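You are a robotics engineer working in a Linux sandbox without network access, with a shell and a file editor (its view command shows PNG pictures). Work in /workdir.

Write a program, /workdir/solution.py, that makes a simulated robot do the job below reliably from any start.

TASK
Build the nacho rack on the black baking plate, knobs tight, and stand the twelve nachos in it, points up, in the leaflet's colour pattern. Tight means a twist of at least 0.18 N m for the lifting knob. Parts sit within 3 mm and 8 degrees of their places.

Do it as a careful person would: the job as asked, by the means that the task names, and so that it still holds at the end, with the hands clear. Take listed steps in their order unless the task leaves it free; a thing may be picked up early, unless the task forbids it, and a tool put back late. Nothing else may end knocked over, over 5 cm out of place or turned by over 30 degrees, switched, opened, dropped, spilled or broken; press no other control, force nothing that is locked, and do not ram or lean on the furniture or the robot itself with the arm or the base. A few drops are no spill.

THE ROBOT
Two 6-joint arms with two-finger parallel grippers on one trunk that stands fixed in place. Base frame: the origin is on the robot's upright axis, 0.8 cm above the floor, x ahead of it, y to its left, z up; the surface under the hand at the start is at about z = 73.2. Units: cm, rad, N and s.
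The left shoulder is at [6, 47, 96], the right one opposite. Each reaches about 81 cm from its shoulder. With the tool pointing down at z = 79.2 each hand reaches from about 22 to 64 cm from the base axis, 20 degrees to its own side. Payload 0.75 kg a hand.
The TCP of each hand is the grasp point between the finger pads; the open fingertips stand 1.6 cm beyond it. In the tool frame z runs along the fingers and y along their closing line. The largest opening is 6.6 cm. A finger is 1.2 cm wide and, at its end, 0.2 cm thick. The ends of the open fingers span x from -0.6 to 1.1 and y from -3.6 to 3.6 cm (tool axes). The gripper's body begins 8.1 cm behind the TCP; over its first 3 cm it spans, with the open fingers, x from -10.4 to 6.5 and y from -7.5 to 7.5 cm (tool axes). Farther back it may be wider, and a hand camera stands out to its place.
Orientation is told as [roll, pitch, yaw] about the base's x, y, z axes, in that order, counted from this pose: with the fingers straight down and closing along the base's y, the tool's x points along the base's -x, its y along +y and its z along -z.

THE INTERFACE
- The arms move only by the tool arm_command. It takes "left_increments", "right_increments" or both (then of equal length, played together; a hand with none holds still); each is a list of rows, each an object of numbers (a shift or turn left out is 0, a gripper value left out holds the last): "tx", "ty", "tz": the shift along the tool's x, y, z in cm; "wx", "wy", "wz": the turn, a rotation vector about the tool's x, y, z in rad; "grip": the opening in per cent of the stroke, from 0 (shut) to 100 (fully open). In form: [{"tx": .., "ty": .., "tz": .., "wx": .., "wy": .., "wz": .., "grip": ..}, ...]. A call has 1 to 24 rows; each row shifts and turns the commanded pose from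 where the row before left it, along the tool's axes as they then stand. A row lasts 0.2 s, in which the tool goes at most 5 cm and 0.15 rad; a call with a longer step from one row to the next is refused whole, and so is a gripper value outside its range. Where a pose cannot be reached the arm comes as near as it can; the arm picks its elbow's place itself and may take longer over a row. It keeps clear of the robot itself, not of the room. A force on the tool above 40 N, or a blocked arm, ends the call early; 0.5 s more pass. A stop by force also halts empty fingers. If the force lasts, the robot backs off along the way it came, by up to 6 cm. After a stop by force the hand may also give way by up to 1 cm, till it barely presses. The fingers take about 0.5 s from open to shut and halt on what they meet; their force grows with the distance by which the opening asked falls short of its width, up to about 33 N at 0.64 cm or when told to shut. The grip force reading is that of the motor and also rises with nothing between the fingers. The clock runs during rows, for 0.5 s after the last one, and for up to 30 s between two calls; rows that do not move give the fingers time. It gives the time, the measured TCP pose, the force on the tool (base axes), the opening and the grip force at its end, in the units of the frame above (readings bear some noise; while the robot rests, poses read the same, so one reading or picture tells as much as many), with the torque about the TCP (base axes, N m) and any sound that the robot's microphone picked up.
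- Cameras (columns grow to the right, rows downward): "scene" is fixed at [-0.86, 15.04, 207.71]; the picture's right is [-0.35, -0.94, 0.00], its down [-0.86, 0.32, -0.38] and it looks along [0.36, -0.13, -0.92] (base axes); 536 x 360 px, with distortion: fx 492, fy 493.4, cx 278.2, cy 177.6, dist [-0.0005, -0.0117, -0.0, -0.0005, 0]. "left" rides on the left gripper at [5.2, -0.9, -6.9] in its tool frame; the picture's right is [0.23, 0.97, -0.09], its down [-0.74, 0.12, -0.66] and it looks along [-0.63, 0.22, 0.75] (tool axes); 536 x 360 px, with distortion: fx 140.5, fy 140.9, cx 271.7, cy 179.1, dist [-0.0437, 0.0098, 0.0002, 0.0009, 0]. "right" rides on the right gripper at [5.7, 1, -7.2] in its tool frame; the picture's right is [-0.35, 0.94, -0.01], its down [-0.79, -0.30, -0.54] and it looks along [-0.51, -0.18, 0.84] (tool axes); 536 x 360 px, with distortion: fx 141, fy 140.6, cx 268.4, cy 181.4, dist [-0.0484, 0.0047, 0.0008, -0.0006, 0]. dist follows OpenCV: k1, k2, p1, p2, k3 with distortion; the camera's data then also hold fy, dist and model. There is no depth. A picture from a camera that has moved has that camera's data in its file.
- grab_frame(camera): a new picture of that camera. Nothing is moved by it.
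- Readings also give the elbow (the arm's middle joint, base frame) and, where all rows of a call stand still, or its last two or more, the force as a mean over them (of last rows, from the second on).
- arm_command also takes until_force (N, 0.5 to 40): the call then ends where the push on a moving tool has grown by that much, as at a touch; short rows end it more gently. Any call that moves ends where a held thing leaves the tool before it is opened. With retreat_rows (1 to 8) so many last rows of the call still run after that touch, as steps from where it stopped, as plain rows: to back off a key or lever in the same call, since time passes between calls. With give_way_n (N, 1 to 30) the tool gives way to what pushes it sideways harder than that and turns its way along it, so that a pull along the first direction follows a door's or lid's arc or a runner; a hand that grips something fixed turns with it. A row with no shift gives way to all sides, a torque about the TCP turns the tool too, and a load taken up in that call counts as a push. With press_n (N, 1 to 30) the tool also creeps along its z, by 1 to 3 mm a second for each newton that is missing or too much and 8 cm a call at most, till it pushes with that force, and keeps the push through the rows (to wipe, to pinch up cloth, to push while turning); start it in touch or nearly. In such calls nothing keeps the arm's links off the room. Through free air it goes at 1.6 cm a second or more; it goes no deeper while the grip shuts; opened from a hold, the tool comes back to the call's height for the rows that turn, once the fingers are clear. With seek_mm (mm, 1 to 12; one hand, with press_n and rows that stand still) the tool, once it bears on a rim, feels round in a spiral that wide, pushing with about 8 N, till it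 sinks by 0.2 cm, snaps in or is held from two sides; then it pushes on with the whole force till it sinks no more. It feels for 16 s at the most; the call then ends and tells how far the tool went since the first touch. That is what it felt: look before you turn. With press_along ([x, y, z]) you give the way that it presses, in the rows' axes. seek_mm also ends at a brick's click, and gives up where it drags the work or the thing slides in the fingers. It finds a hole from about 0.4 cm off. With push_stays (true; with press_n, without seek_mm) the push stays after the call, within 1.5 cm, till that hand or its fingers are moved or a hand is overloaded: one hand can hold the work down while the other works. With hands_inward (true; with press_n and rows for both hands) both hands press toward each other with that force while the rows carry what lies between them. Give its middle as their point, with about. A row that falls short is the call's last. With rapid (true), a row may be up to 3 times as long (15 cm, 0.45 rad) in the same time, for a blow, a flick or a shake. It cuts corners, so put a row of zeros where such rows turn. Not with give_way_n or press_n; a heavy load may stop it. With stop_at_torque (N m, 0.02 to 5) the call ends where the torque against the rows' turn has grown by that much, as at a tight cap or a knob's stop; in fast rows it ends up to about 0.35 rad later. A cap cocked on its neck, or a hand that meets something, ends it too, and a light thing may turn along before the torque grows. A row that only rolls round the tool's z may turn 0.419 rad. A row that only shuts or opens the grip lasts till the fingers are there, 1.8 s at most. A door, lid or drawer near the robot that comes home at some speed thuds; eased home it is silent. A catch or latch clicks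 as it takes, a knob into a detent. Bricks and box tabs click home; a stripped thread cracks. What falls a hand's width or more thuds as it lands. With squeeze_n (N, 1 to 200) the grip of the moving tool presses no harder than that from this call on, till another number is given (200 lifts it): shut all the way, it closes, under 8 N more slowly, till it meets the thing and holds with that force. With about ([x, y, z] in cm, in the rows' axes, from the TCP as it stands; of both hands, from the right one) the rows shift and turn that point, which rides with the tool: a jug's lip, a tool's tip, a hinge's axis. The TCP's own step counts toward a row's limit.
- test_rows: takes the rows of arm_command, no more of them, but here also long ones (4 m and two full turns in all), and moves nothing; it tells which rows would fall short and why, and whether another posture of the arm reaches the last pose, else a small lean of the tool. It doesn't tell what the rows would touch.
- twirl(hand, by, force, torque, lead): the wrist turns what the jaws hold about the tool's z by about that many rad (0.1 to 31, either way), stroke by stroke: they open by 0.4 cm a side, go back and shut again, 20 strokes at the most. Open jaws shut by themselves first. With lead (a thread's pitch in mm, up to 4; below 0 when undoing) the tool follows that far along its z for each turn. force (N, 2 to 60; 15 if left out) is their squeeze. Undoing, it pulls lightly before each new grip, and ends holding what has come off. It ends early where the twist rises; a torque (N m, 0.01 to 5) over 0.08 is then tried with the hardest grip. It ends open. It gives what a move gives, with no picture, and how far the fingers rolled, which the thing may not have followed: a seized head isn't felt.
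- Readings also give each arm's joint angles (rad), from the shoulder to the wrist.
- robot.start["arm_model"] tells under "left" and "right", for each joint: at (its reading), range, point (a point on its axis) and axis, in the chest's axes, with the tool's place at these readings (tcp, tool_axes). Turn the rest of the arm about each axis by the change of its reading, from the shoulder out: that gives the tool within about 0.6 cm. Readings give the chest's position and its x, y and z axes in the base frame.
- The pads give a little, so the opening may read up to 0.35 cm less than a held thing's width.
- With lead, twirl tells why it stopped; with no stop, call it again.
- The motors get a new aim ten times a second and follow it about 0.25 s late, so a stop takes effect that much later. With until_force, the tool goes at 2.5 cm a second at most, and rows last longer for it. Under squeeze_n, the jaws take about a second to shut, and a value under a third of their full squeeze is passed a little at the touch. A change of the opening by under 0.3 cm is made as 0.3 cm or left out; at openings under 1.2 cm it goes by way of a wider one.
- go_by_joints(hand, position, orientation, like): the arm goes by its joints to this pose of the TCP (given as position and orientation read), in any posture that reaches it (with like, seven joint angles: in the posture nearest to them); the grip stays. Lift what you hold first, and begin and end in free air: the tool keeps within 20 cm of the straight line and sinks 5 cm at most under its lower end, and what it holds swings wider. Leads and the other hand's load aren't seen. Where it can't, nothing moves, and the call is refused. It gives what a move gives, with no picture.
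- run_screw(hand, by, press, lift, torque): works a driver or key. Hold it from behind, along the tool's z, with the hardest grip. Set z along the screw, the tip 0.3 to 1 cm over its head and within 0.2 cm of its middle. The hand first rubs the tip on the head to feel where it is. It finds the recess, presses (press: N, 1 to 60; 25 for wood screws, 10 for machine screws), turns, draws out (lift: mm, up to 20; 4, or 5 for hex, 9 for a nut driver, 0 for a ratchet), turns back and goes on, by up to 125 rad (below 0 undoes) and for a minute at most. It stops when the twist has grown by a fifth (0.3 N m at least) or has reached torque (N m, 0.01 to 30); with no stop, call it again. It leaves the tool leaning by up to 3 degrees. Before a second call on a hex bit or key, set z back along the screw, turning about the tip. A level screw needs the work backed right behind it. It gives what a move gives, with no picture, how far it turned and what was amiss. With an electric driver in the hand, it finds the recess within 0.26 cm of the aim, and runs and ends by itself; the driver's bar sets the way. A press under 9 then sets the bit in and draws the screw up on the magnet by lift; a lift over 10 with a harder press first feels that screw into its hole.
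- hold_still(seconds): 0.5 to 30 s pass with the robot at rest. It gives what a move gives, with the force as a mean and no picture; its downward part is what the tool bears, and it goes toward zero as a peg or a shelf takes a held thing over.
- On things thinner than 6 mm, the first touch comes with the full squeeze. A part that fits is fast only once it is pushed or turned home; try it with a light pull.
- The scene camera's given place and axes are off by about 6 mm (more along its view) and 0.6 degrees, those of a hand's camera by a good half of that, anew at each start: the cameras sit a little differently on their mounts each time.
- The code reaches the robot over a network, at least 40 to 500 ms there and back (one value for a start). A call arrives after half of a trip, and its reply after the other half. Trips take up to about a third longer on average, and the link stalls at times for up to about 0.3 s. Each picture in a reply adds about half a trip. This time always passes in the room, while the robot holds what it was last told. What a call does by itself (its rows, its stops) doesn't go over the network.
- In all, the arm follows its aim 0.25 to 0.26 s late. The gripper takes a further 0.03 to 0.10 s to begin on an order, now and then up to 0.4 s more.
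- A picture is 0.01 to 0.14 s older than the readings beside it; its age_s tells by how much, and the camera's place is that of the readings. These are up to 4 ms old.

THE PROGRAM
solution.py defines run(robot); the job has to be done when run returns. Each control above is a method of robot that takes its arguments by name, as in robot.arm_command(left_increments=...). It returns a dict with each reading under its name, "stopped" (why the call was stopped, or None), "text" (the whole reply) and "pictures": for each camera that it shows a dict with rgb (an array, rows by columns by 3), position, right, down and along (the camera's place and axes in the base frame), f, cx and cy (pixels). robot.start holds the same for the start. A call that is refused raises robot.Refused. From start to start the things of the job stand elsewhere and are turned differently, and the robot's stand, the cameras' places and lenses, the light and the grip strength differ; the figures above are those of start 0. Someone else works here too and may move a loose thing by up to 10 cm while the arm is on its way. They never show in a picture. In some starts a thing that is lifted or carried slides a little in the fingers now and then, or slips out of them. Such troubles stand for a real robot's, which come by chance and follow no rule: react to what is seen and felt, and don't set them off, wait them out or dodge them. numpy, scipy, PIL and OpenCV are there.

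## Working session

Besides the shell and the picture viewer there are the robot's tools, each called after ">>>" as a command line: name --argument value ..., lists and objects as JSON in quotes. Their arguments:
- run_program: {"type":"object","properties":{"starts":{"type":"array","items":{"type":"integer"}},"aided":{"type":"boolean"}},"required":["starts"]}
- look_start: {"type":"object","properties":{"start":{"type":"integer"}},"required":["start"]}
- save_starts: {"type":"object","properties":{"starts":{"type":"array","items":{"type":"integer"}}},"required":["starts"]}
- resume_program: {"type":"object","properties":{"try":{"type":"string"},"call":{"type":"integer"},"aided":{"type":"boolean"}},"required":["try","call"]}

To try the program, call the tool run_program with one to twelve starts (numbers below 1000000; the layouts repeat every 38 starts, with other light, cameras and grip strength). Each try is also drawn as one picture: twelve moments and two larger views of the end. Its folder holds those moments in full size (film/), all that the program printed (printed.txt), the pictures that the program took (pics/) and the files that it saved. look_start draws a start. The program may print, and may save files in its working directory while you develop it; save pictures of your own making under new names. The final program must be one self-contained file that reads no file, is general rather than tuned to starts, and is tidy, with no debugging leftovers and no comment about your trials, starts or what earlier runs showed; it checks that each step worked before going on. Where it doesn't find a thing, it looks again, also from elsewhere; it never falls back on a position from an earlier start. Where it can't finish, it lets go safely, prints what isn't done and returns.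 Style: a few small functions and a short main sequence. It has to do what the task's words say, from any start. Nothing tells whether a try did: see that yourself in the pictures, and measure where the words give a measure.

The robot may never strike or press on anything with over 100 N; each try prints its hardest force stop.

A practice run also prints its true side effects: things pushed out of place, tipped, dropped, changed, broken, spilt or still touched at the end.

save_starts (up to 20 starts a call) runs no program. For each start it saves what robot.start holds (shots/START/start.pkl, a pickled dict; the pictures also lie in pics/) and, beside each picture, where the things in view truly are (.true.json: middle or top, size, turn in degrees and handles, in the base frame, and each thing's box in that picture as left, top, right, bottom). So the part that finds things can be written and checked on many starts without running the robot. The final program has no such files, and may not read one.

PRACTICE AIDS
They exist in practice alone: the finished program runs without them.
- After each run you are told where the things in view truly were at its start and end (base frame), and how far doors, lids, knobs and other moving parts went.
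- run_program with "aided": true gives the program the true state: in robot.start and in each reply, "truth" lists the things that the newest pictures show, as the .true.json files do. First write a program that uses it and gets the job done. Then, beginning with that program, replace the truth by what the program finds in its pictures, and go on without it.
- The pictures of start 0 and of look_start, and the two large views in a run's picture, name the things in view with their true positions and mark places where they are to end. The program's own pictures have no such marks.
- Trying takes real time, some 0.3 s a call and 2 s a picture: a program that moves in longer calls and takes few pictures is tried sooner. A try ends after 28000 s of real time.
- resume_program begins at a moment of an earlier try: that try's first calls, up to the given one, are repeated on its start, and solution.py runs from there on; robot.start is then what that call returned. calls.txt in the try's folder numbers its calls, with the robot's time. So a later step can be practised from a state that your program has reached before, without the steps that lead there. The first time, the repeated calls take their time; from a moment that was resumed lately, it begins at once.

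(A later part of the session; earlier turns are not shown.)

```bash
cd /workdir && cat src/k_slide.py src/m_task.py; for f in x_main x_job x_res x_state mkstate rp cmp dry replay; do echo "## $f"; cat exp/$f.py; done
```

```text
# ---------------------------------------------------------------- bringing the plate and the boards within reach

def between(start, end, count):
    """Poses on the way between two that differ by a shift and a turn about the upright."""
    way, angle = end[:3, 3] - start[:3, 3], yaw_of(end @ inv(start))
    return [shift(*(start[:3, 3] + share * way)) @ turn(z=share * angle) @ shift(*-start[:3, 3]) @ start
            for share in np.linspace(0, 1, count + 1)[1:]]


def swept(thing, goal, margin):
    """The cells that a thing passes over as it slides to a goal."""
    corners = thing.shape.bodies[0] * thing.size
    corners = corners + np.sign(corners) * (margin, margin, 0)
    cells = np.transpose(cells_of(np.vstack([apply(pose, corners) for pose in [thing.pose] + between(thing.pose, goal, 2)])))
    return cv2.fillConvexPoly(np.zeros(CELLS.shape[:2], np.uint8), cv2.convexHull(np.int32(cells[:, ::-1])), 1) > 0


def wrist_gaps(world, poses, lean):
    """For each arm and each of some upright poses: how far out the wrist is when the hand leans in their plane."""
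    wrists = np.array(poses) @ [(WRIST * np.sin(lean), -WRIST * np.sin(lean)), (0, 0), (22, 22), (1, 1)]
    return np.array([norm(wrists[:, :3] - arm.shoulder[:, None], axis=1).min(1) for arm in world.arms])


def berths(world, thing, unreach, movable=()):
    """Poses to slide a thing to, best first: within reach, on the table, and with little in the way."""
    room = cv2.distanceTransform(np.uint8(relief(world, [thing, *movable]) < world.level + 0.1), cv2.DIST_L2, 3) * CELL
    inland = cv2.distanceTransform(world.surface, cv2.DIST_L2, 3) * CELL
    border, start, found = thing.shape.skins[0][::2] * thing.size, thing.pose, []
    loose = [cells_of(other.points[::9]) for other in movable]
    goals = [(shift(x, y) @ start @ turn(z=yaw * DEG), np.hypot(x, y) / 12 + abs(yaw) / 25)
             for x, y, yaw in grid(np.arange(-24, 7, 1.5), range(-16, 17, 2), range(-30, 31, 15))]
    for cost, goal in sorted(((cost + unreach(goal), goal) for goal, cost in goals), key=lambda pair: pair[0])[:500]:
        squeeze = [(1 - room[cells_of(apply(pose, border))]).clip(0) ** 2 for pose in between(start, goal, 6)]
        lane = swept(thing, goal, 1.2)
        cost += 0.15 * np.sum(squeeze) + 0.3 * (inland[cells_of(apply(goal, border))] < 0.5).sum()
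        found.append((cost + 0.7 * sum(lane[cells].any() for cells in loose), goal))
    return [goal for _, goal in sorted(found, key=lambda pair: pair[0])]


def best_handle(world, arm, thing, goal, handles, heights, width):
    """Of pairs of a cost and a pose on a thing, the one that is easiest for an arm all the way to a goal."""
    best, hand = (np.inf, None), hand_points(width)
    for cost, handle in handles:
        rolls = []
        for pose in (thing.pose, goal):
            if cost < best[0]:
                cost += strain(arm, pose @ handle, heights, hand)
                rolls.append(arm.angles(pose @ handle)[5])
        if cost < best[0] and np.ptp(rolls) < 2:
            best = cost, handle
    return best


def clear_lane(world, thing, goal):
    """Lays aside the small parts that a sliding thing would meet."""
    lane = swept(thing, goal, 1.2)
    for other in world.all(KNOB, BAR, RAIL):
        if other.parent is world.table and lane[cells_of(other.points)].any():
            holds, without = holds_at(world, other, other.pose, relief(world)), relief(world, [other])
            spots = itertools.islice(free_spots(world, other, lane), 12)
            ways = [best_way(other, holds, spot, without) for spot in spots]
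            way = min(((cost + 0.2 * k, *rest) for k, (cost, *rest) in enumerate(ways)), key=lambda way: way[0], default=[np.inf])
            if way[0] < np.inf:
                carry(world, other, way)


def draw_plate(world, plate, goal):
    """Takes the plate by a post at each end and draws it over the table."""
    heights, holds = relief(world, [plate]), {}
    ends = sorted((-END, END), key=lambda x: -apply(plate.pose, (x, 0, 0))[1])
    for arm in world.arms:
        posts = [(x, y) for x, y in itertools.product(ends, (ROWS[0], 0, ROWS[3]))]
        holds[arm] = [(post, best_handle(world, arm, plate, goal, [
            ((pitch / 40) ** 2 + abs(post[1]) / 10, grasp_at(*np.multiply(post, plate.size), 2.0, yaw - yaw_of(plate.pose) / DEG, pitch))
            for pitch in (20, 30, 40, 50) for yaw in np.arange(-90, -19, 15) * arm.side], heights, 2.0)) for post in posts]
    pairs = [(a[1][0] + b[1][0] - 0.1 * (plate.pose @ a[1][1] - plate.pose @ b[1][1])[1, 3], a[1][1], b[1][1])
             for a, b in itertools.product(*holds.values()) if a[0][0] != b[0][0] and a[1][0] + b[1][0] < np.inf]
    if not pairs:
        raise Trouble("the plate is out of reach")
    handles = dict(zip(world.arms, min(pairs, key=lambda pair: pair[0])[1:]))
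    for arm, handle in handles.items():
        arm.grip(2.0)
        reach_for(arm, plate, handle)
    for arm in handles:
        arm.grip(0)
        trace("post", arm.width)
    way = between(plate.pose, goal, 2)
    world.drive({arm: arm.route([pose @ handle for pose in way], 0.7) for arm, handle in handles.items()})
    trace("drawn", [(arm.force, step_of(inv(goal) @ arm.tool.pose @ inv(handle))) for arm, handle in handles.items()])
    spot = np.mean([(arm.tool.pose @ inv(handle))[:2, 3] for arm, handle in handles.items()], axis=0)
    plate.put(world.table, shift(*spot) @ turn(z=yaw_of(goal)), spread(0.5, 0, 0, 3))
    world.drive({arm: arm.route([arm.tool.pose], 1) for arm in handles})
    for arm in handles:
        arm.grip(2.5)
    world.drive({arm: arm.route([shift(z=9) @ arm.tool.pose], 2) for arm in handles})
    for arm in handles:
        arm.grip(6.6)
        check_present(arm, plate)


def fetch_plate(world):
    """Brings the plate to where the hands reach all its slots."""
    plate, = world.all(PLATE)
    slots = np.array([place.seat for row in nacho_places(world) for place in row])

    def unreach(pose):
        gaps = wrist_gaps(world, pose @ slots, 30 * DEG)
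        return 0.25 * (gaps - 58).clip(0, 1.5).sum() + 2 * (gaps.min(0) - 56).clip(0).sum() + 3 * max(gaps.max(0).min() - 57, 0)

    goal = berths(world, plate, unreach, [thing for thing in world.all(RAIL, BAR, KNOB) if thing.parent is world.table])[0]
    trace("PLATE", plate.pose[:3, 3], goal[:3, 3], yaw_of(goal) / DEG, unreach(plate.pose), unreach(goal))
    if unreach(plate.pose) > unreach(goal) + 2.5:
        clear_lane(world, plate, goal)
        draw_plate(world, plate, goal)


def slide_board(world, board, goal):
    """Presses the fingertips on a board and slides it over the table."""
    here, there = relief(world), relief(world, [board])
    hand = hand_points(5.0)
    handles = [((pitch / 30) ** 2 + np.hypot(x, y) / 2, grasp_at(x, y, 1.5 * board.size + 0.2, yaw, pitch))
               for x, y, yaw, pitch in grid((-3, 0, 3), (-2, 0, 2), range(0, 360, 30), (0, 15, 30))]
    handles = sorted((pair for pair in handles if clearance(here, apply(board.pose @ pair[1], hand)) > 0), key=lambda pair: pair[0])
    (cost, handle), arm = min(((best_handle(world, arm, board, goal, handles, there, 5.0), arm) for arm in world.arms),
                              key=lambda choice: choice[0][0])
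    if cost == np.inf:
        raise Trouble("a board is out of reach")
    trace("BOARD", board.pose[:3, 3], goal[:3, 3], yaw_of(goal @ inv(board.pose)) / DEG, cost, handle[:3])
    make_way(world, arm)
    arm.grip(5.0)
    reach_for(arm, board, handle)
    press = dict(press_n=5, press_along=(-arm.tool.pose[2, :3]).tolist())
    way = arm.route([pose @ handle for pose in between(board.pose, goal, 2)], 0.9)
    world.drive({arm: [arm.command] * 4 + way}, **press)
    trace("slid", arm.force, step_of(inv(goal) @ arm.tool.pose @ inv(handle)))
    board.put(world.table, inv(world.table.pose) @ arm.tool.pose @ inv(handle), np.zeros(6))
    lay_on_table(board)
    board.loosen(PLAY_LYING)
    arm.move(shift(z=9) @ arm.tool.pose, pace=1.5)
    check_present(arm, board)
    trace("board", step_of(inv(goal) @ board.pose))


def fetch_board(world, board):
    """Slides a board nearer if any of its nachos is out of reach."""
    slots = np.array([nacho.local for nacho in world.all(*NACHOS) if nacho.parent is board]).reshape(-1, 4, 4)

    def unreach(pose):
        return ((wrist_gaps(world, pose @ slots, 25 * DEG).min(0) - 57.5).clip(0) ** 2).sum()

    if len(slots) and wrist_gaps(world, board.pose @ slots, 25 * DEG).min(0).max() > 58.7:
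        slide_board(world, board, berths(world, board, unreach)[0])


# ---------------------------------------------------------------- the job

RED, GREEN, YELLOW = NACHOS
# The leaflet's pattern, from the far row to the near one and from left to right.
PATTERN = ((RED, GREEN, YELLOW), (YELLOW, RED, GREEN), (GREEN, RED, YELLOW), (YELLOW, GREEN, RED))


def nacho_places(world):
    return [[Place(world.all(PLATE)[0], shift(x, y, PLATE_TOP + RAIL_TOP - SLOT_DEPTH), SLOT_DEPTH) for x in COLUMNS] for y in ROWS]


def steps(world):
    """The leaflet's steps, each as pairs of a shape and its place."""
    plate, rails, bars = world.all(PLATE)[0], PLATE_TOP + RAIL_TOP, PLATE_TOP + RAIL_TOP + BAR_TOP
    pins = (LONG_PIN_TOP, SHORT_PIN_TOP, SHORT_PIN_TOP, LONG_PIN_TOP)
    yield [(RAIL, Place(plate, shift(0, y, PLATE_TOP), top - PLATE_TOP)) for y, top in zip(ROWS, pins)]
    yield [(BAR, Place(plate, shift(x, 0, rails) @ turn(z=90 * DEG), STUD_TOP - rails)) for x in (-END, END)]
    yield [(KNOB, Place(plate, shift(x, 0, bars), STUD_TOP - bars)) for x in (-END, END)]
    for colours, places in zip(PATTERN, nacho_places(world)):
        yield list(zip(colours, places))


def fill(world, step):
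    """Brings a part to each empty place of a step, the easiest first."""
    for _ in range(4 * len(step)):
        settled = [place.sitter(shape) for other in steps(world) for shape, place in other]
        jobs = [(plan_way(world, thing, place), thing) for shape, place in step if not place.sitter(shape)
                for thing in world.all(shape) if thing not in settled]
        if all(place.sitter(shape) for shape, place in step):
            return
        way, thing = min(jobs, key=lambda job: job[0][0], default=([np.inf], None))
        if way[0] == np.inf:
            break
        carry(world, thing, way)
    raise Trouble("a part is missing or out of reach")


def build(world):
    fetch_plate(world)
    for step in steps(world):
        if step[0][0] in NACHOS:
            for board in world.all(BOARD):
                fetch_board(world, board)
        fill(world, step)


## x_main
import pickle, time, traceback
np.set_printoptions(precision=2,suppress=True,linewidth=200)
class Spy:
    def __init__(s,r): s.r=r; s.start=r.start; s.Refused=r.Refused; s.log=[]; s.t=0; s.calls=0
    def __getattr__(s,name):
        def f(**kw):
            out=getattr(s.r,name)(**kw); s.t=out.get('time_s',s.t); rec=dict(out)
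            if rec.get('pictures'): rec['pictures']={k:dict(p,rgb=cv2.imencode('.png',p['rgb'])[1]) for k,p in rec['pictures'].items()}
            s.log.append((name,kw,rec))
            if out.get('stopped') or 'sound' in out.get('text','').lower(): trace('!!',name,out['text'][:200].replace('\n',' | '),[l for l in out['text'].split('\n') if 'sound' in l.lower()])
            return out
        return f
LINES=[]; SPY=[None]
def fmt(a):
    if isinstance(a,(float,np.floating)): return '%.2f'%a
    if isinstance(a,(tuple,list)): return '('+' '.join(map(fmt,a))+')'
    if isinstance(a,np.ndarray) and a.shape==(6,): a=a*[1,1,1,1/DEG,1/DEG,1/DEG]
    if isinstance(a,np.ndarray): return '['+' '.join('%.2f'%x for x in a.ravel())+']'
    return str(a)
def trace(*a):
    s=SPY[0]; LINES.append('%d t%.0f '%((len(s.log),s.t) if s else (0,0))+' '.join(map(fmt,a)))
def run(robot):
    robot=SPY[0]=Spy(robot); t0=time.process_time()
    try: job(robot)
    except Exception as e: trace(traceback.format_exc()); print('EXC',repr(e)[:200])
    finally:
        print('calls',len(robot.log),'t %.0f cpu %.0f'%(robot.t,time.process_time()-t0))
        open('trace.txt','w').write('\n'.join(LINES)+'\n'); pickle.dump(dict(start=dict(robot.start),log=robot.log),open('log.pkl','wb'))
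## x_job
def job(robot):
    W=World(robot)
    for arm in W.arms: arm.move(rest_pose(W,arm))
    V=look_round(W,LOOKOUTS); balance(W,V); find_all(W,V); trace('FOUND',[len(W.all(s)) for s in COLOURS],W.scale)
    build(W); make_way(W)
## x_res
def job(robot):
    W=imported(robot,STATE)
    for step in list(steps(W))[2:4]: fill(W,step)
    for k,arm in enumerate(W.arms):
        make_way(W,arm); arm.grip(6.6); hop(arm,downward(38,8*arm.side,W.level+12,-30*arm.side,35)); W.look(arm)
    trace('END',[(step_of(inv(p.pose)@p.sitter(s).pose) if p.sitter(s) else None) for st in list(steps(W))[2:4] for s,p in st]); make_way(W)
## x_state
def export(W):
    N=W.nodes
    return dict(scale=W.scale,cov=W.covariance,maps=(W.bare,W.surface,W.hills),arms=[{k:getattr(a,k) for k in('mount','gain','command','reading','width')} for a in W.arms],
      nodes=[(n.shape and n.shape.name,N.index(n.parent) if n.parent else None,n.local,n.span,getattr(n,'fitted',None)) for n in N])
def imported(robot,st):
    robot.start=dict(robot.start,pictures={c:robot.grab_frame(camera=c)['pictures'][c] for c in('left','right')}); W=World(robot); names={s.name:s for s in COLOURS}
    for a,d in zip(W.arms,st['arms']): a.mount,a.gain,a.command=d['mount'],d['gain'],d['command']
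    for k,(name,par,local,span,fit) in enumerate(st['nodes']):
        if k>=len(W.nodes): W.add(W.table,local,np.zeros(6),names[name])
    for n,(name,par,local,span,fit) in zip(W.nodes,st['nodes']):
        n.local,n.span,n.parent=local,span,None if par is None else W.nodes[par]; n.fitted=fit if fit is not None else name in('rail','bar') and n.parent.shape is PLATE
    W.free_spans=[s for s in [slice(6*k,6*k+6) for k in range(W.ROOM)] if s not in [n.span for n in W.nodes]]
    W.scale,W.covariance=st['scale'],st['cov'].copy(); W.bare,W.surface,W.hills=st['maps']; return W
## mkstate
# mkstate.py RUN CALL -> /tmp/state.py (embedded world state for resume_program)
from rp import *
import zlib,base64
S,D=load(sys.argv[1]); box=[]; replay(S,D,int(sys.argv[2]),lambda i,W,v:box.append(W)); exec(open('exp/x_state.py').read(),S.__dict__)
open('/tmp/state.py','w').write('import zlib,base64\nSTATE=pickle.loads(zlib.decompress(base64.b64decode(%r)))\n'%base64.b64encode(zlib.compress(pickle.dumps(S.export(box[-1])))))
## rp
# deterministic replay of a logged run with the solution that made it (or SOL=file); overlays at given log indices (1-based as in trace)
import sys,os,pickle,importlib.util,numpy as np,cv2,time
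sys.path[:0]=['/workdir','/workdir/exp']
from ov import draw,drawm
from mont import mont
class End(BaseException): pass
def dec(r):
    r=dict(r)
    if r.get('pictures'): r['pictures']={k:dict(p,rgb=cv2.imdecode(p['rgb'],1)) for k,p in r['pictures'].items()}
    return r
def load(run,sol=None):
    sp=importlib.util.spec_from_file_location('S',sol or os.environ.get('SOL') or f'runs/{run}/solution.py'); S=importlib.util.module_from_spec(sp); sp.loader.exec_module(S)
    return S,pickle.load(open(f'runs/{run}/log.pkl','rb'))
class Robot:
    class Refused(Exception): pass
    def __init__(s,D,end): s.start=D['start']; s.L=D['log']; s.log=[]; s.end=min(end,len(s.L)); s.t=0
    def __getattr__(s,name):
        def f(**kw):
            i=len(s.log)
            if i>=s.end: raise End
            if s.L[i][0]!=name or kw.get('camera')!=s.L[i][1].get('camera'): print('diverged at',i,name,s.L[i][0]); raise End
            s.log.append(0); s.t=s.L[i][2].get('time_s',s.t); return dec(s.L[i][2])
        return f
def replay(S,D,end,hook):
    R=S.SPY[0]=Robot(D,end); look=S.World.look
    def lk(W,arm,*a,**k):
        v=look(W,arm,*a,**k); hook(len(R.log),W,v); return v
    S.World.look=lk
    try: S.job(R)
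    except End: pass
    except S.Trouble as e: print('Trouble',e)
if __name__=='__main__':
    run=sys.argv[1]; idx=list(map(int,sys.argv[2:])); S,D=load(run); ims=[]; f=float(os.environ.get('F',1.5))
    idx=[next((j+1 for j in range(i-1,len(D['log'])) if D['log'][j][0]=='grab_frame'),0) for i in idx]
    def lab(im,i): cv2.putText(im,str(i),(3,18),0,.6,(0,255,255),2); ims.append(im)
    def hook(i,W,v):
        if i in idx: lab(drawm(S,v,f),i)
    if os.environ.get('RAW'):
        for i in idx: lab(cv2.resize(list(dec(D['log'][i-1][2])['pictures'].values())[0]['rgb'][...,::-1],None,fx=f,fy=f,interpolation=cv2.INTER_CUBIC),i)
    else: replay(S,D,max(idx),hook)
    if os.environ.get('CROP','1')=='1': ims=[im[:int(250*f),int(90*f):int(440*f)] for im in ims]
    mont(ims,'v/a.png',int(os.environ.get('C',3)))
## cmp
# estimate vs truth of the held thing, in the plate's frame
from rp import *
np.set_printoptions(precision=2,suppress=True,linewidth=200)
NM={'red nacho':'beetroot nacho','green nacho':'spinach nacho','yellow nacho':'corn nacho','rail':'slotted rail','bar':'clamp bar'}
S,D=load(sys.argv[1]); lo,hi=int(sys.argv[2]),int(sys.argv[3]); P=[None]
def hook(i,W,v):
    T=D['log'][i-1][2].get('truth') or []
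    for t in T:
        if 'plate' in t['name']: P[0]=S.shift(*t['centre'][:2],t['foot_top_z'][0])@S.turn(z=t['yaw']*S.DEG)
    x=v.arm.load
    if x and i>=lo and x.shape.name in NM:
        c=[t for t in T if t['name']==NM[x.shape.name] and np.linalg.norm(t['centre']-x.middle)<3]; p=W.all(S.PLATE)[0].pose
        print(i,x.shape.name,'est',S.apply(np.linalg.inv(p),x.middle),'%.1f'%(S.yaw_of(np.linalg.inv(p)@x.pose)/S.DEG),'true',[(S.apply(np.linalg.inv(P[0]),t['centre']),round(t['yaw']-S.yaw_of(P[0])/S.DEG),t['size'],t['foot_top_z']) for t in c])
replay(S,D,hi,hook)
## dry
# dry run of the planner on stored layouts
import sys; sys.path[:0]=['/workdir/exp']
from replay import *
SHN={s.name:s for s in S.COLOURS}
def load(n):
    L=pickle.load(open(f'lay/{n}.pkl','rb')); W=S.World(R0(pickle.load(open('shots/0/start.pkl','rb')))); W.scale=L['scale']; W.table.local[2,3]=L['table']; W.bare,W.surface,W.hills=L['bare'],L['surface'],L['hills']
    for name,pose,par in L['things']:
        p=min(W.all(S.BOARD),key=lambda b:np.linalg.norm(b.middle-pose[:3,3])) if par else W.table
        W.add(p,np.linalg.inv(p.pose)@pose,np.zeros(6),SHN[name])
    return W
OUT=[]
def carry(W,thing,way):
    c,arm,g,pl=way; thing.put(pl.parent,pl.seat,np.zeros(6)); x=np.linalg.inv(g)
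    OUT.append('%s%s%d%s'%(thing.shape.name[:2] if thing.shape not in S.NACHOS else thing.shape.name[0],arm.name[0].upper(),round(-np.degrees(np.arcsin(g[2,0]))),'' if pl.parent.shape is S.PLATE else '>b' if pl.parent.shape else '>t'))
class Done(Exception): pass
def stop(*a,**k): raise Done
def wrap(f):
    def g(W,thing,goal):
        try: f(W,thing,goal)
        except Done: pass
        OUT.append('%s(%.0f,%.0f,%.0f)'%(thing.shape.name.upper(),*(goal-thing.pose)[:2,3],np.degrees(S.yaw_of(goal@np.linalg.inv(thing.pose))))); thing.put(W.table,np.linalg.inv(W.table.pose)@goal,np.zeros(6)); IM[-1].append(topview(W,1))
    return g
S.carry=carry; S.Arm.grip=stop; S.make_way=lambda *a:None; S.draw_plate=wrap(S.draw_plate); S.slide_board=wrap(S.slide_board); S.trace=lambda *a:None; IM=[]
for n in map(int,sys.argv[1:]):
    W=load(n); OUT.clear(); t0=time.time(); IM.append([topview(W,1,str(n))])
    try: S.build(W)
    except S.Trouble as e: OUT.append('TROUBLE '+str(e))
    IM[-1].append(topview(W,1)); print(n,'%.0fs'%(time.time()-t0),len(OUT),' '.join(OUT),flush=True)
mont([im for r in IM for im in (r[0],r[1],r[max(len(r)-2,2) if len(r)>2 else 1])],'v/a.png',6,.7)
## replay
import sys,time; sys.path[:0]=['/workdir','/workdir/exp']
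import sol as S, pickle, numpy as np, cv2, glob
from ov import draw,drawm
from mont import mont
from tr import truth
np.set_printoptions(precision=2,suppress=True,linewidth=200)
SH={'baking plate':S.PLATE,'slotted rail':S.RAIL,'clamp bar':S.BAR,'beetroot nacho':S.NACHOS[0],'spinach nacho':S.NACHOS[1],'corn nacho':S.NACHOS[2]}
def tpose(t): return S.shift(*t['centre'][:2],t['foot_top_z'][0])@S.turn(z=(t['yaw']+90*(t['name']=='clamp bar'))*S.DEG)
class R0:
    def __init__(s,st): s.start=st
def views(path):
    D=pickle.load(open(path,'rb'))
    if 'pics' in D:
        n=int(path.split('start')[1].split('/')[0])
        D=dict(start=pickle.load(open(f'/workdir/shots/{n}/start.pkl','rb')),log=[e for p in D['pics'] if p['cam']!='scene' for e in [('a',{},p['st']),('grab_frame',dict(camera=p['cam']),dict(pictures={p['cam']:p['pic']}))]])
    W=S.World(R0(D['start'])); V=[]
    for name,kw,rep in D['log'][:D.get('n')]:
        if name=='grab_frame':
            arm=W.arms[kw['camera']=='right']; V.append(S.View(arm,rep['pictures'][arm.name]))
        else:
            for a in W.arms: a.read(rep)
    S.balance(W,V)
    return W,V
def errs(W,n):
    TT=[t for t in truth(n%38) if t['name'] in SH]
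    P=np.array([tpose(t)[:3,3] for t in TT]); Q=np.array([min((x.pose[:3,3] for x in W.all(SH[t['name']])),key=lambda q:np.linalg.norm(q-p),default=np.zeros(3)) for t,p in zip(TT,P)])
    d=Q-P; r=P-P.mean(0); t=np.c_[-r[:,1],r[:,0],0*r[:,0]]; m=np.median(d,0); a=(t*(d-m)).sum()/(t*t).sum()
    return np.r_[m,a/S.DEG],np.linalg.norm(d-m-a*t,axis=1)
def topview(W,f=2,title=''):
    im=np.dstack([W.surface*60,W.bare*90+W.surface*60,W.surface*60]).astype(np.uint8); im=cv2.resize(im,None,fx=f,fy=f,interpolation=0)
    col={'plate':(30,30,30),'board':(60,140,200),'rail':(255,255,255),'bar':(200,200,255),'knob':(0,60,255),'red nacho':(0,0,160),'green nacho':(0,255,0),'yellow nacho':(0,255,255),'leaflet':(255,120,0)}
    for name,c in col.items():
      for x in W.nodes:
        if x.shape and x.shape.name==name:
            p=(S.apply(x.pose,x.shape.corners*x.size)[:,:2]-S.CELLS[0,0,:2])/S.CELL*f; h=cv2.convexHull(np.int32(p[:,::-1]))
            cv2.polylines(im,[h],True,c,1) if name=='leaflet' else cv2.fillConvexPoly(im,h,c)
    im=np.ascontiguousarray(im[::-1,::-1]); cv2.putText(im,title,(3,16),0,.6,(0,255,255),2); return im
if __name__=='__main__':
    S.DEBUG=len(sys.argv)==2; ims=[]
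    for a in sys.argv[1:]:
        n=int(a.split('start')[1].strip('/')); t0=time.time(); W,V=views(a+'/log.pkl'); S.find_all(W,V); g,e=errs(W,n)
        print(n,'%.0fs'%(time.time()-t0),[len(W.all(s)) for s in S.COLOURS],g,'max %.2f'%e.max(),'loose',[round(np.degrees(np.arccos(x.pose[2,2]))) for x in W.all(*S.NACHOS) if x.parent is W.table],'minq %.2f'%min(getattr(x,'q',1) for x in W.things),flush=True)
        cv2.imwrite(f'/tmp/top{n%38:02}.png',topview(W,1,str(n%38)))
        pickle.dump(dict(scale=W.scale,table=W.table.pose[2,3],bare=W.bare,hills=W.hills,surface=W.surface,things=[(x.shape.name,x.pose,x.parent.shape.name if x.parent.shape else None) for x in W.things]),open(f'/workdir/lay/{n%38}.pkl','wb'))
```

View /workdir/start0/pics/000_scene.png

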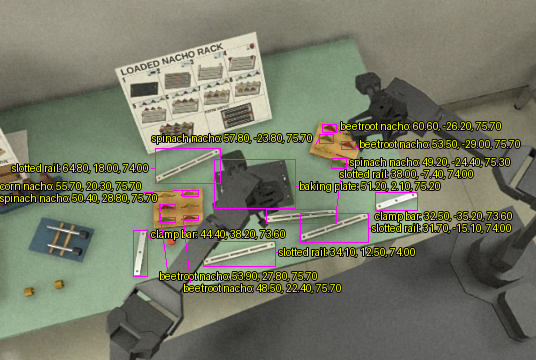

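```bash
cd /workdir && ls runs; ls runs/013_start1 runs/012_start1; grep -v "  see" runs/013_start1/trace.txt | cut -c1-220 | head -190
```

```text
003_start0
004_start11
004_start19
004_start21
005_start19
006_start0
006_start10
006_start14
006_start17
006_start21
006_start22
006_start25
006_start27
006_start29
006_start32
006_start35
006_start4
007_start1
007_start2
007_start38
008_start38
009_start38
010_start38
010_start40
011_start0
011_start1
012_start1
013_start1
014_start21
runs/012_start1:
calls.txt
film
film.png
log.pkl
pics
printed.txt
sol_used.py
solution.py
trace.txt

runs/013_start1:
calls.txt
film
film.png
log.pkl
pics
printed.txt
solution.py
trace.txt
2 t0 CARRY knob [29.47 37.65 74.72] to [39.50 11.33 77.89] left 0.14 [-0.00 0.00 2.93] [0.00 -0.00 -1.00]
5 t531 close 3.90 0.49 [0.24 0.42 0.01 0.77 -0.20 -0.14] [-0.10 -1.20 1.80]
6 t533 close 1.37 0.23 [0.23 0.01 0.01 -0.38 -1.32 0.25] [0.50 0.20 1.70]
8 t534 close 0.92 0.21 [0.20 -0.03 0.01 -0.59 -1.53 1.13] [-1.10 0.10 2.70]
9 t536 close 0.65 0.10 [-0.08 0.05 -0.00 -0.37 -0.93 0.32] [-0.70 0.20 1.90]
10 t537 close 0.20 0.10 [0.08 -0.05 0.00 -0.63 -1.40 -0.49] [-0.70 0.30 1.90]
11 t538 close 0.17 0.20 [-0.19 0.03 -0.00 -0.32 -0.58 -0.51] [0.90 -1.30 2.10]
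12 t539 close 0.01 0.10 [-0.04 0.08 -0.00 -0.52 -0.86 -0.33] [-0.40 -0.50 2.00]
13 t541 grip 2.48
17 t547 close 1.35 0.41 [0.40 -0.08 0.01 -0.46 -0.65 0.57] [-4.20 4.20 0.90]
18 t549 close 0.91 0.18 [0.18 0.01 0.00 -0.30 -0.59 0.65] [-3.00 3.10 0.70]
20 t550 close 0.55 0.23 [-0.21 0.10 -0.00 0.09 -0.21 0.45] [-0.10 0.70 1.10]
21 t552 close 0.41 0.23 [-0.22 0.06 -0.00 -0.05 -0.18 -0.01] [-0.30 1.20 2.10]
22 t553 close 0.07 0.06 [-0.06 -0.02 -0.00 -0.23 -0.67 -0.01] [-1.10 0.70 1.60]
23 t554 close 0.02 0.05 [-0.02 -0.04 0.00 -0.29 -0.77 -0.01] [1.00 -0.30 1.50]
23 t554 lower 1.44 [-0.02 -0.04 0.00 -0.29 -0.77 -0.01] [1.00 -0.30 1.50]
24 t555 lower 1.16 [0.02 -0.06 0.00 -0.39 -0.91 -0.02] [0.30 -0.20 2.20]
25 t556 lower 0.77 [-0.05 -0.03 -0.00 -0.37 -0.86 0.08] [-0.40 0.50 1.60]
26 t557 lower 0.44 [-0.05 -0.00 -0.00 -0.38 -0.84 0.35] [-1.90 1.90 5.40]
27 t558 lower 0.43 [-0.06 -0.00 -0.00 -0.32 -0.75 0.34] [-2.80 2.70 16.70]
28 t558 knob [0.00 0.03 0.45 0.24 0.83 -0.17]
29 t562 stroke None 2.84 [0.26 -0.12 0.06] [-5.80 6.20 13.80] 2.48 [-10.14 -0.08 6.46]
32 t567 knob [-0.00 -0.01 0.48 -0.15 0.07 -0.00] [0.01 -0.09 1.89]
34 t574 stroke None 2.83 [0.09 -0.41 0.04] [-2.40 2.40 0.00] 2.30 [-10.12 -0.00 5.33]
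37 t579 knob [-0.00 -0.01 0.39 0.10 0.05 0.00] [0.05 -0.10 1.76]
39 t587 stroke None 2.84 [0.63 -0.29 0.01] [0.00 -1.30 0.30] 2.27 [-10.19 -0.02 5.12]
42 t592 knob [-0.01 -0.00 0.30 0.00 0.02 -0.00] [0.06 -0.08 1.65]
44 t599 stroke None 2.83 [0.49 -0.26 0.05] [0.20 -0.30 -0.20] 2.23 [-10.17 -0.05 4.93]
47 t604 knob [-0.00 -0.01 0.20 0.14 -0.02 -0.00] [-0.00 -0.11 1.51]
49 t608 !! arm_command time_s: 607.6 | left_position: [39.64, 11.34, 79.63] | left_orientation: [0.031, -0.049, 0.998] | left_ft_force: [-1.4, 1.5, -0.3] | left_moment: [-0.59, 0.11, -0.39] | left_width: 2.2 | left_gripp
49 t608 stroke stopped in row 4 (left hand): the torque grew by the amount asked; the commanded pose is now the measured one -1.85 [-0.59 0.11 -0.39] [-1.40 1.50 -0.30] 2.20 [-10.07 -0.04 4.90]
50 t610 !! arm_command time_s: 609.5 | left_position: [39.75, 11.42, 79.58] | left_orientation: [0.028, -0.052, 1.0] | left_ft_force: [-0.7, 0.8, 0.0] | left_moment: [-0.15, 0.02, -0.01] | left_width: 2.2 | left_gripper_
50 t610 tighten stopped in row 4 (left hand): the torque grew by the amount asked; the commanded pose is now the measured one -1.854 [-0.15 0.02 -0.01] [-0.70 0.80 0.00] 2.20
51 t610 rest -1.855 [-0.11 -0.01 -0.04]
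52 t612 !! arm_command time_s: 612.4 | left_position: [39.75, 11.43, 79.61] | left_orientation: [0.031, -0.052, 0.948] | left_ft_force: [-2.0, 2.1, -1.2] | left_moment: [-0.19, 0.04, 0.0] | left_width: 2.2 | left_gripper
52 t612 tighten stopped in row 5 (left hand): the torque grew by the amount asked; the commanded pose is now the measured one -1.804 [-0.19 0.04 0.00] [-2.00 2.10 -1.20] 2.20
53 t614 rest -1.804 [-0.10 -0.06 0.00]
54 t618 tighten None -1.212 [0.01 -0.20 0.02] [0.10 -0.30 4.40] 2.20
55 t620 rest -1.210 [-0.10 -0.12 0.02]
58 t623 knob [-0.00 -0.01 0.20 0.18 -0.08 0.00] [-0.06 -0.16 1.50]
60 t629 !! arm_command time_s: 628.9 | left_position: [39.92, 11.71, 79.6] | left_orientation: [0.01, 0.063, -1.494] | left_ft_force: [-2.2, 1.6, 0.7] | left_moment: [-0.18, 0.11, -0.07] | left_width: 2.2 | left_gripper_
60 t629 stroke stopped in row 11 (left hand): the torque grew by the amount asked; the commanded pose is now the measured one 0.64 [-0.18 0.11 -0.07] [-2.20 1.60 0.70] 2.20 [-10.35 0.22 4.87]
61 t635 tighten None 1.217 [0.01 -0.15 0.06] [0.50 -0.40 -0.10] 2.20
62 t636 rest 1.217 [0.03 -0.01 0.11]
63 t640 !! arm_command time_s: 639.6 | left_position: [40.1, 11.79, 79.6] | left_orientation: [-0.037, 0.056, -2.321] | left_ft_force: [-2.8, 2.9, 0.4] | left_moment: [-0.2, -0.43, -0.14] | left_width: 2.2 | left_gripper
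63 t640 tighten stopped in row 11 (left hand): the torque grew by the amount asked; the commanded pose is now the measured one 1.467 [-0.20 -0.43 -0.14] [-2.80 2.90 0.40] 2.20
64 t641 rest 1.466 [-0.15 -0.19 -0.13]
65 t645 !! arm_command time_s: 644.7 | left_position: [40.13, 11.81, 79.59] | left_orientation: [-0.051, 0.044, -2.603] | left_ft_force: [0.1, -0.9, -0.1] | left_moment: [0.15, -0.01, 0.07] | left_width: 2.2 | left_gripp
65 t645 tighten stopped in row 14 (left hand): the torque grew by the amount asked; the commanded pose is now the measured one 1.749 [0.15 -0.01 0.07] [0.10 -0.90 -0.10] 2.20
66 t646 rest 1.745 [0.04 0.05 0.00]
69 t649 left 0.03 [-0.03 -0.00 0.00 0.00 -0.03 -0.00]
69 t649 CARRY knob [59.31 -39.41 74.72] to [42.70 -8.42 77.89] right 0.14 [-0.00 0.00 2.93] [0.00 0.00 -1.00]
73 t660 close 3.78 0.21 [0.00 -0.18 -0.00 0.25 -0.81 -0.90] [1.00 0.30 2.40]
74 t662 close 1.29 0.13 [-0.05 -0.11 -0.00 0.43 -1.22 -0.32] [-0.20 0.40 1.70]
76 t663 close 0.89 0.15 [-0.11 0.10 -0.00 0.26 -1.22 -0.19] [0.40 -0.20 2.40]
77 t664 close 0.34 0.15 [-0.04 0.14 -0.00 0.28 -1.43 -0.12] [-1.10 -0.40 2.40]
78 t665 close 0.24 0.20 [-0.18 0.08 -0.00 0.16 -1.13 0.21] [1.60 -0.10 1.80]
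79 t666 close 0.04 0.12 [-0.11 0.05 -0.00 0.27 -1.18 0.32] [-1.10 -0.30 1.50]
80 t668 grip 2.48
84 t674 close 3.26 0.43 [-0.34 0.26 0.01 0.76 0.88 -0.20] [-5.30 -4.80 -0.20]
85 t676 close 0.18 0.31 [0.29 0.13 0.01 0.45 -1.82 -0.07] [-3.90 -4.30 0.80]
87 t677 close -0.24 0.25 [0.22 0.11 0.01 0.48 -1.74 -0.10] [-2.60 -3.60 10.50]
87 t677 lower 1.19 [0.22 0.11 0.01 0.48 -1.74 -0.10] [-2.60 -3.60 10.50]
88 t679 lower 0.47 [0.07 0.01 0.00 0.45 -1.56 -0.09] [-5.10 -5.30 9.10]
89 t680 lower 0.46 [0.04 0.01 0.00 0.45 -1.44 -0.04] [-5.30 -6.40 18.20]
90 t680 knob [-0.03 -0.03 0.46 -0.44 1.47 0.07]
91 t683 stroke None 2.84 [-0.06 0.38 0.00] [-8.50 -8.70 21.90] 2.48 [10.19 -0.06 6.44]
94 t688 knob [0.00 0.01 0.52 -0.04 -0.01 -0.00] [0.09 -0.16 1.20]
96 t692 !! arm_command time_s: 691.7 | left_position: [33.98, 36.33, 97.06] | left_orientation: [0.038, 0.015, -1.105] | left_ft_force: [1.9, 0.0, 0.3] | left_moment: [-0.01, 0.18, 0.0] | left_width: 4.43 | left_gripper_
96 t692 stroke stopped in row 3 (right hand): the torque grew by the amount asked; the commanded pose is now the measured one -1.95 [0.05 -0.34 -0.11] [-0.90 0.90 -2.30] 2.12 [10.19 -0.07 4.86]
97 t693 !! arm_command time_s: 693.3 | left_position: [33.98, 36.33, 97.06] | left_orientation: [0.038, 0.015, -1.105] | left_ft_force: [1.4, 0.0, 0.6] | left_moment: [0.04, 0.18, 0.02] | left_width: 4.43 | left_gripper_
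97 t693 tighten stopped in row 4 (right hand): the torque grew by the amount asked; the commanded pose is now the measured one -1.938 [0.50 -0.43 -0.16] [-2.70 -2.10 -0.50] 2.12
98 t694 rest -1.940 [0.42 -0.41 -0.09]
99 t696 !! arm_command time_s: 696.0 | left_position: [33.98, 36.33, 97.05] | left_orientation: [0.038, 0.015, -1.105] | left_ft_force: [0.8, -0.7, 0.8] | left_moment: [-0.01, 0.16, -0.01] | left_width: 4.43 | left_gripp
99 t696 tighten stopped in row 4 (right hand): the torque grew by the amount asked; the commanded pose is now the measured one -1.923 [0.63 -0.51 -0.08] [-3.00 -3.70 -0.60] 2.12
100 t697 rest -1.923 [0.54 -0.48 -0.03]
101 t699 !! arm_command time_s: 698.7 | left_position: [33.98, 36.33, 97.05] | left_orientation: [0.038, 0.015, -1.105] | left_ft_force: [1.8, -0.7, 1.2] | left_moment: [0.0, 0.16, 0.02] | left_width: 4.43 | left_gripper
101 t699 tighten stopped in row 4 (right hand): the torque grew by the amount asked; the commanded pose is now the measured one -1.910 [0.49 -0.44 -0.05] [-1.30 -3.00 -1.60] 2.12
102 t700 rest -1.911 [0.45 -0.43 -0.05]
105 t703 left 0.32 [-0.05 0.12 0.30 0.82 -0.41 -0.19]
105 t703 CARRY red nacho [46.50 20.62 75.30] to [46.19 8.44 75.84] left 0.20 [-0.00 0.00 3.23] [0.00 0.00 -1.00]
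109 t714 close 3.10 0.34 [0.04 0.32 0.01 1.05 -0.81 0.52] [0.80 -0.50 1.00]
110 t716 close 1.17 0.24 [0.21 0.12 0.01 1.43 -0.93 0.11] [-1.80 0.80 1.20]
112 t717 close 0.78 0.16 [0.16 -0.02 0.00 1.25 -0.68 -0.33] [-0.50 0.00 2.60]
113 t719 close 0.52 0.18 [-0.01 -0.17 -0.00 0.98 -0.31 -0.30] [0.80 0.60 1.60]
114 t720 close 0.19 0.10 [-0.07 -0.06 -0.00 0.97 -0.43 -0.20] [0.20 -0.80 2.90]
115 t721 close 0.06 0.03 [-0.03 0.01 -0.00 0.97 -0.44 -0.16] [0.20 -0.90 2.40]
116 t722 grip 0.14
120 t728 close 1.73 0.25 [0.14 -0.17 -0.00 0.89 -0.22 -0.79] [-2.20 2.20 1.20]
121 t730 close 1.27 0.37 [0.23 -0.26 -0.00 0.75 -0.56 -0.70] [-2.10 2.50 1.00]
123 t731 close 0.76 0.19 [0.12 -0.14 -0.00 1.24 -0.35 -0.18] [-5.00 6.10 0.30]
124 t733 close 0.55 0.15 [-0.13 -0.06 -0.00 1.12 -0.09 -0.01] [0.60 -0.30 2.90]
125 t734 close 0.16 0.02 [0.00 -0.01 -0.00 1.22 -0.51 -0.13] [0.20 1.50 1.10]
126 t735 close 0.12 0.06 [0.02 -0.06 -0.00 0.98 -0.67 0.10] [-0.80 0.30 1.90]
126 t735 lower 1.54 [0.02 -0.06 -0.00 0.98 -0.67 0.10] [-0.80 0.30 1.90]
127 t736 lower 1.31 [-0.10 -0.07 -0.00 0.80 -0.55 0.33] [1.00 -0.50 2.30]
128 t737 lower 0.76 [0.05 0.01 0.00 0.96 -0.96 0.19] [-2.90 2.60 1.20]
129 t738 lower 0.34 [0.04 0.07 0.00 1.06 -1.09 0.17] [-4.10 4.90 3.80]
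130 t739 lower 0.32 [0.02 0.04 0.00 1.07 -0.97 0.22] [-5.00 5.40 7.30]
131 t741 lower 0.29 [0.02 -0.03 -0.00 0.95 -0.91 0.33] [-7.30 7.50 12.10]
132 t741 miss 0.37 [-0.02 0.03 0.32 -0.62 0.96 -0.32]
135 t745 left 0.12 [0.08 0.04 0.01 0.26 0.25 -1.08]
135 t745 CARRY green nacho [49.58 28.49 75.31] to [47.01 2.44 75.84] left 0.52 [0.09 0.00 3.35] [0.17 0.00 -0.98]
138 t750 close 4.21 0.11 [0.08 -0.01 -0.00 1.19 1.60 -1.95] [1.10 0.30 1.90]
139 t752 close 1.25 0.11 [-0.03 0.09 0.00 1.49 0.64 -0.50] [1.80 0.10 2.10]
141 t754 close 0.85 0.10 [-0.09 0.03 -0.00 0.98 0.79 -0.11] [0.00 0.40 2.10]
142 t755 close 0.34 0.11 [-0.09 0.05 -0.00 0.77 0.32 0.38] [-2.40 1.30 2.20]
143 t756 close 0.17 0.11 [-0.10 0.01 -0.00 0.78 0.31 0.26] [-1.70 0.30 0.80]
144 t757 close 0.11 0.07 [-0.06 0.02 -0.00 0.77 0.31 0.37] [-3.70 0.60 1.60]
145 t759 grip 0.11
149 t765 close 1.79 0.26 [-0.04 0.22 -0.00 -0.72 -0.25 -0.70] [0.10 -0.70 1.70]
150 t767 close 1.18 0.11 [0.11 0.00 0.00 -0.65 -0.38 -0.40] [-2.30 3.50 1.20]
152 t768 close 0.71 0.06 [-0.01 -0.04 0.00 -0.26 -0.18 -0.48] [-2.60 1.90 2.00]
153 t770 close 0.14 0.07 [0.05 0.05 0.00 0.04 -0.48 0.10] [-7.00 7.70 0.60]
154 t771 close -0.00 0.01 [0.00 -0.01 0.00 0.05 -0.36 0.09] [-0.60 -0.40 0.50]
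154 t771 lower 1.42 [0.00 -0.01 0.00 0.05 -0.36 0.09] [-0.60 -0.40 0.50]
155 t772 lower 1.15 [-0.03 -0.02 -0.00 0.12 -0.21 -0.32] [-4.90 5.50 2.20]
156 t773 lower 0.62 [0.15 0.02 0.00 0.44 -0.57 -0.27] [-4.40 4.80 2.30]
157 t774 lower 0.35 [0.17 0.05 0.00 0.49 -0.57 -0.28] [-6.40 6.20 5.80]
158 t775 lower 0.31 [0.08 -0.02 0.00 0.56 -0.40 -0.32] [-9.80 10.90 10.50]
159 t775 miss 0.36 [-0.11 0.05 0.32 -0.45 0.49 0.37]
162 t779 left 0.12 [0.01 0.07 0.01 0.76 0.31 -0.96]
162 t779 CARRY yellow nacho [56.01 -20.13 75.22] to [47.79 -3.57 75.84] right 0.63 [-0.09 0.00 3.35] [-0.17 0.00 -0.98]
166 t790 close 3.36 0.13 [-0.03 0.12 0.00 0.49 0.26 -0.18] [0.40 0.20 2.00]
167 t792 close 0.99 0.20 [-0.02 0.20 0.00 1.23 0.59 0.12] [-1.30 -0.50 1.00]
169 t793 close 0.68 0.19 [-0.08 -0.04 0.00 0.91 1.83 3.71] [1.40 0.40 1.90]
170 t795 close 0.11 0.11 [-0.03 -0.03 -0.00 0.81 1.68 2.13] [-3.10 -0.40 1.10]
171 t796 grip 0.11
175 t802 close 1.90 0.41 [-0.18 0.29 0.00 -0.45 1.43 -2.03] [-6.10 -5.80 0.60]
176 t804 close 1.20 0.23 [-0.22 -0.05 0.00 -0.13 0.52 -0.93] [-7.10 -5.40 0.80]
178 t805 close 0.81 0.02 [-0.01 -0.02 0.00 0.02 0.10 -0.03] [-5.70 -6.10 0.90]
179 t806 close 0.57 0.12 [0.08 -0.08 0.00 -0.04 -0.14 -0.00] [-2.60 -2.20 1.50]
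180 t808 close 0.09 0.09 [0.07 -0.06 -0.00 0.14 -0.03 0.07] [-7.20 -7.60 -0.10]
181 t809 close 0.00 0.05 [0.03 0.04 0.00 0.37 0.08 0.04] [-6.90 -7.20 -0.10]
181 t809 lower 1.43 [0.03 0.04 0.00 0.37 0.08 0.04] [-6.90 -7.20 -0.10]
182 t810 lower 1.19 [0.05 -0.02 -0.00 0.37 0.08 0.03] [-8.70 -8.30 2.20]
183 t811 lower 1.19 [0.09 -0.06 -0.00 0.26 -0.03 -0.18] [-2.70 -2.20 3.30]
184 t812 lower 1.11 [0.10 -0.13 -0.00 0.26 -0.03 -0.18] [-6.10 -5.40 7.80]
185 t812 miss 1.15 [-0.03 0.12 1.11 0.07 -0.49 0.64]
187 t815 close 1.88 0.33 [0.08 -0.28 0.02 -0.15 -13.31 0.95] [2.60 2.40 1.80]
188 t817 close 1.46 0.25 [-0.07 -0.24 -0.01 -1.56 -10.71 0.13] [0.10 1.20 2.50]
190 t818 close 0.67 0.56 [-0.55 -0.09 -0.02 -4.65 -3.04 0.82] [2.30 2.30 0.80]
191 t820 close 0.21 0.28 [-0.18 -0.19 0.01 -4.89 -3.36 0.66] [-7.00 -7.20 0.20]
192 t821 close 0.05 0.19 [-0.14 -0.11 0.00 -4.87 -3.02 0.36] [0.20 0.40 6.20]
193 t822 close 0.04 0.20 [-0.15 -0.13 0.00 -4.97 -2.97 0.14] [-6.30 -7.30 0.30]
194 t823 close 0.10 0.04 [0.03 -0.02 0.00 -4.91 -2.98 -0.03] [-3.30 -3.70 3.80]
194 t823 lower 1.52 [0.03 -0.02 0.00 -4.91 -2.98 -0.03] [-3.30 -3.70 3.80]
195 t824 lower 1.46 [0.11 -0.05 0.01 -5.13 -3.16 -0.13] [3.50 2.00 9.60]
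196 t825 lower 1.46 [0.12 -0.05 0.01 -5.13 -3.16 -0.13] [-7.50 -8.40 5.90]
197 t825 miss 1.62 [-0.11 0.06 1.47 5.19 3.15 0.07]
199 t828 close 3.07 0.47 [-0.30 0.35 -0.02 -1.60 -1.80 0.02] [-6.50 -5.50 4.90]
200 t830 close -0.53 0.73 [-0.51 0.52 -0.02 -0.79 -0.96 -0.04] [-3.60 -2.70 2.90]
202 t832 close -0.25 1.89 [-1.56 1.05 0.09 0.53 3.04 -0.14] [-3.50 -3.30 10.20]
204 t835 close 3.39 0.99 [-0.88 0.43 -0.02 -2.10 -0.19 0.51] [-4.60 -4.90 6.80]
205 t837 close -0.44 1.34 [-1.14 0.70 -0.00 -0.73 0.35 0.45] [3.70 2.00 13.10]
207 t840 close 0.01 2.13 [-1.47 1.53 0.07 1.49 1.21 0.12] [-4.30 -4.90 4.90]
208 t841 close 0.96 0.23 [-0.23 0.02 -0.01 -2.28 -1.69 0.24] [-14.50 -14.00 6.10]
210 t842 close -0.30 0.25 [-0.17 0.17 -0.00 -1.52 -0.06 0.24] [-5.30 -5.30 4.10]
212 t845 close 3.75 0.93 [-0.81 0.44 -0.02 -0.63 -0.73 0.29] [-9.80 -9.00 7.50]
213 t848 close -0.37 0.78 [-0.68 0.36 -0.01 -0.37 -0.65 0.24] [-1.80 -2.50 16.60]
215 t849 close -0.53 0.72 [-0.68 0.23 -0.01 -0.53 -1.01 0.10] [-7.70 -9.50 25.80]
216 t852 Traceback (most recent call last):
  File "solution.py", line 1494, in run
    try: job(robot)
         ~~~^^^^^^^
  File "solution.py", line 1516, in job
    for step in list(steps(W))[2:4]: fill(W,step)
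                                     ~~~~^^^^^^^^
  File "solution.py", line 1458, in fill
    carry(world, thing, way)
    ~~~~~^^^^^^^^^^^^^^^^^^^
  File "solution.py", line 1267, in carry
    (screw_on if thing.shape is KNOB and place.depth else set_down)(arm, thing, place)
    ~~~~~~~~~~~~~~~~~~~~~~~~~~~~~~~~~~~~~~~~~~~~~~~~~~~~~~~~~~~~~~~^^^^^^^^^^^^^^^^^^^
  File "solution.py", line 1205, in set_down
    raise Trouble(f"the {thing.shape.name} does not go into its place")
<run_path>.Trouble: the yellow nacho does not go into its place
```

```bash
cd /workdir && cat exp/ov.py mont.py && cd /workdir && F=2.2 C=2 RAW=1 python exp/rp.py 013_start1 122 151 177 185
```

```text
import cv2, numpy as np
from numpy.linalg import inv
from scipy.spatial import ConvexHull
def draw(S,view,nodes,f=2,hull=False,crop=None):
    im=cv2.resize(np.ascontiguousarray(view.picture['rgb'][...,::-1]),None,fx=f,fy=f,interpolation=cv2.INTER_CUBIC)
    for n in nodes:
        if not n.shape: continue
        T=inv(view.pose)@n.pose; s=n.size
        r=n.shape.edges
        if len(r):
            sight=inv(T)[:3,3]-r[:,:3]*s; r=r[((sight*r[:,6:9]).sum(1)>0)&((sight*r[:,9:12]).sum(1)<0)]
            P=r[:,:3]*s
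        else: P=np.zeros((0,3))
        if hull or not len(n.shape.edges):
            r=np.array(sum((S.outline(b,1,.3) for b in n.shape.bodies),[])); sight=inv(T)[:3,3]-r[:,:3]*s; r=r[((sight*r[:,6:9]).sum(1)>0)&((sight*r[:,9:12]).sum(1)<0)]; P=np.vstack([P,r[:,:3]*s])
        px=view.project(S.apply(T,P)); px=px[view.within(px,0)]
        for u,v in (px+.5)*f-.5: cv2.circle(im,(int(u*16),int(v*16)),8 if f<3 else 14,(255,0,255),-1,cv2.LINE_AA,4)
    if crop is not None:
        c=view.project(S.apply(inv(view.pose),np.array(crop[0]))); w,h=crop[1]
        im=cv2.getRectSubPix(im,(int(w*f),int(h*f)),tuple(map(float,(c+.5)*f)))
    return im

def drawm(S,view,f=2,crop=None):
    im=cv2.resize(np.ascontiguousarray(view.picture['rgb'][...,::-1]),None,fx=f,fy=f,interpolation=cv2.INTER_CUBIC)
    for n,m in view.matches.items():
        if not m or not m.count: continue
        px=view.pixels(S.apply(n.pose,m.rows[:,:3]*n.size))
        for (u,v),ok in zip((px+.5)*f-.5,m.fits): cv2.circle(im,(int(u*16),int(v*16)),8 if f<3 else 14,(255,0,0) if ok>.5 else (0,0,255),-1,cv2.LINE_AA,4)
    if crop is not None:
        c=view.pixels(np.array(crop[0])); w,h=crop[1]
        im=cv2.getRectSubPix(im,(int(w*f),int(h*f)),tuple(map(float,(c+.5)*f)))
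    return im
import cv2, numpy as np, sys
def mont(files,out='v/a.png',cols=3,f=1.0):
    ims=[]
    for p in files:
        im=cv2.imread(p) if isinstance(p,str) else p
        im=cv2.resize(im,None,fx=f,fy=f,interpolation=cv2.INTER_CUBIC if f>=1 else cv2.INTER_AREA)
        if isinstance(p,str): cv2.putText(im,p.split('/')[-1][:-4],(3,14),0,0.5,(0,255,255),1)
        ims.append(im)
    while len(ims)%cols: ims.append(np.zeros_like(ims[0]))
    cv2.imwrite(out,np.vstack([np.hstack(ims[i:i+cols]) for i in range(0,len(ims),cols)]))
if __name__=='__main__':
    mont(sys.argv[4:],sys.argv[1],int(sys.argv[2]),float(sys.argv[3]))
```

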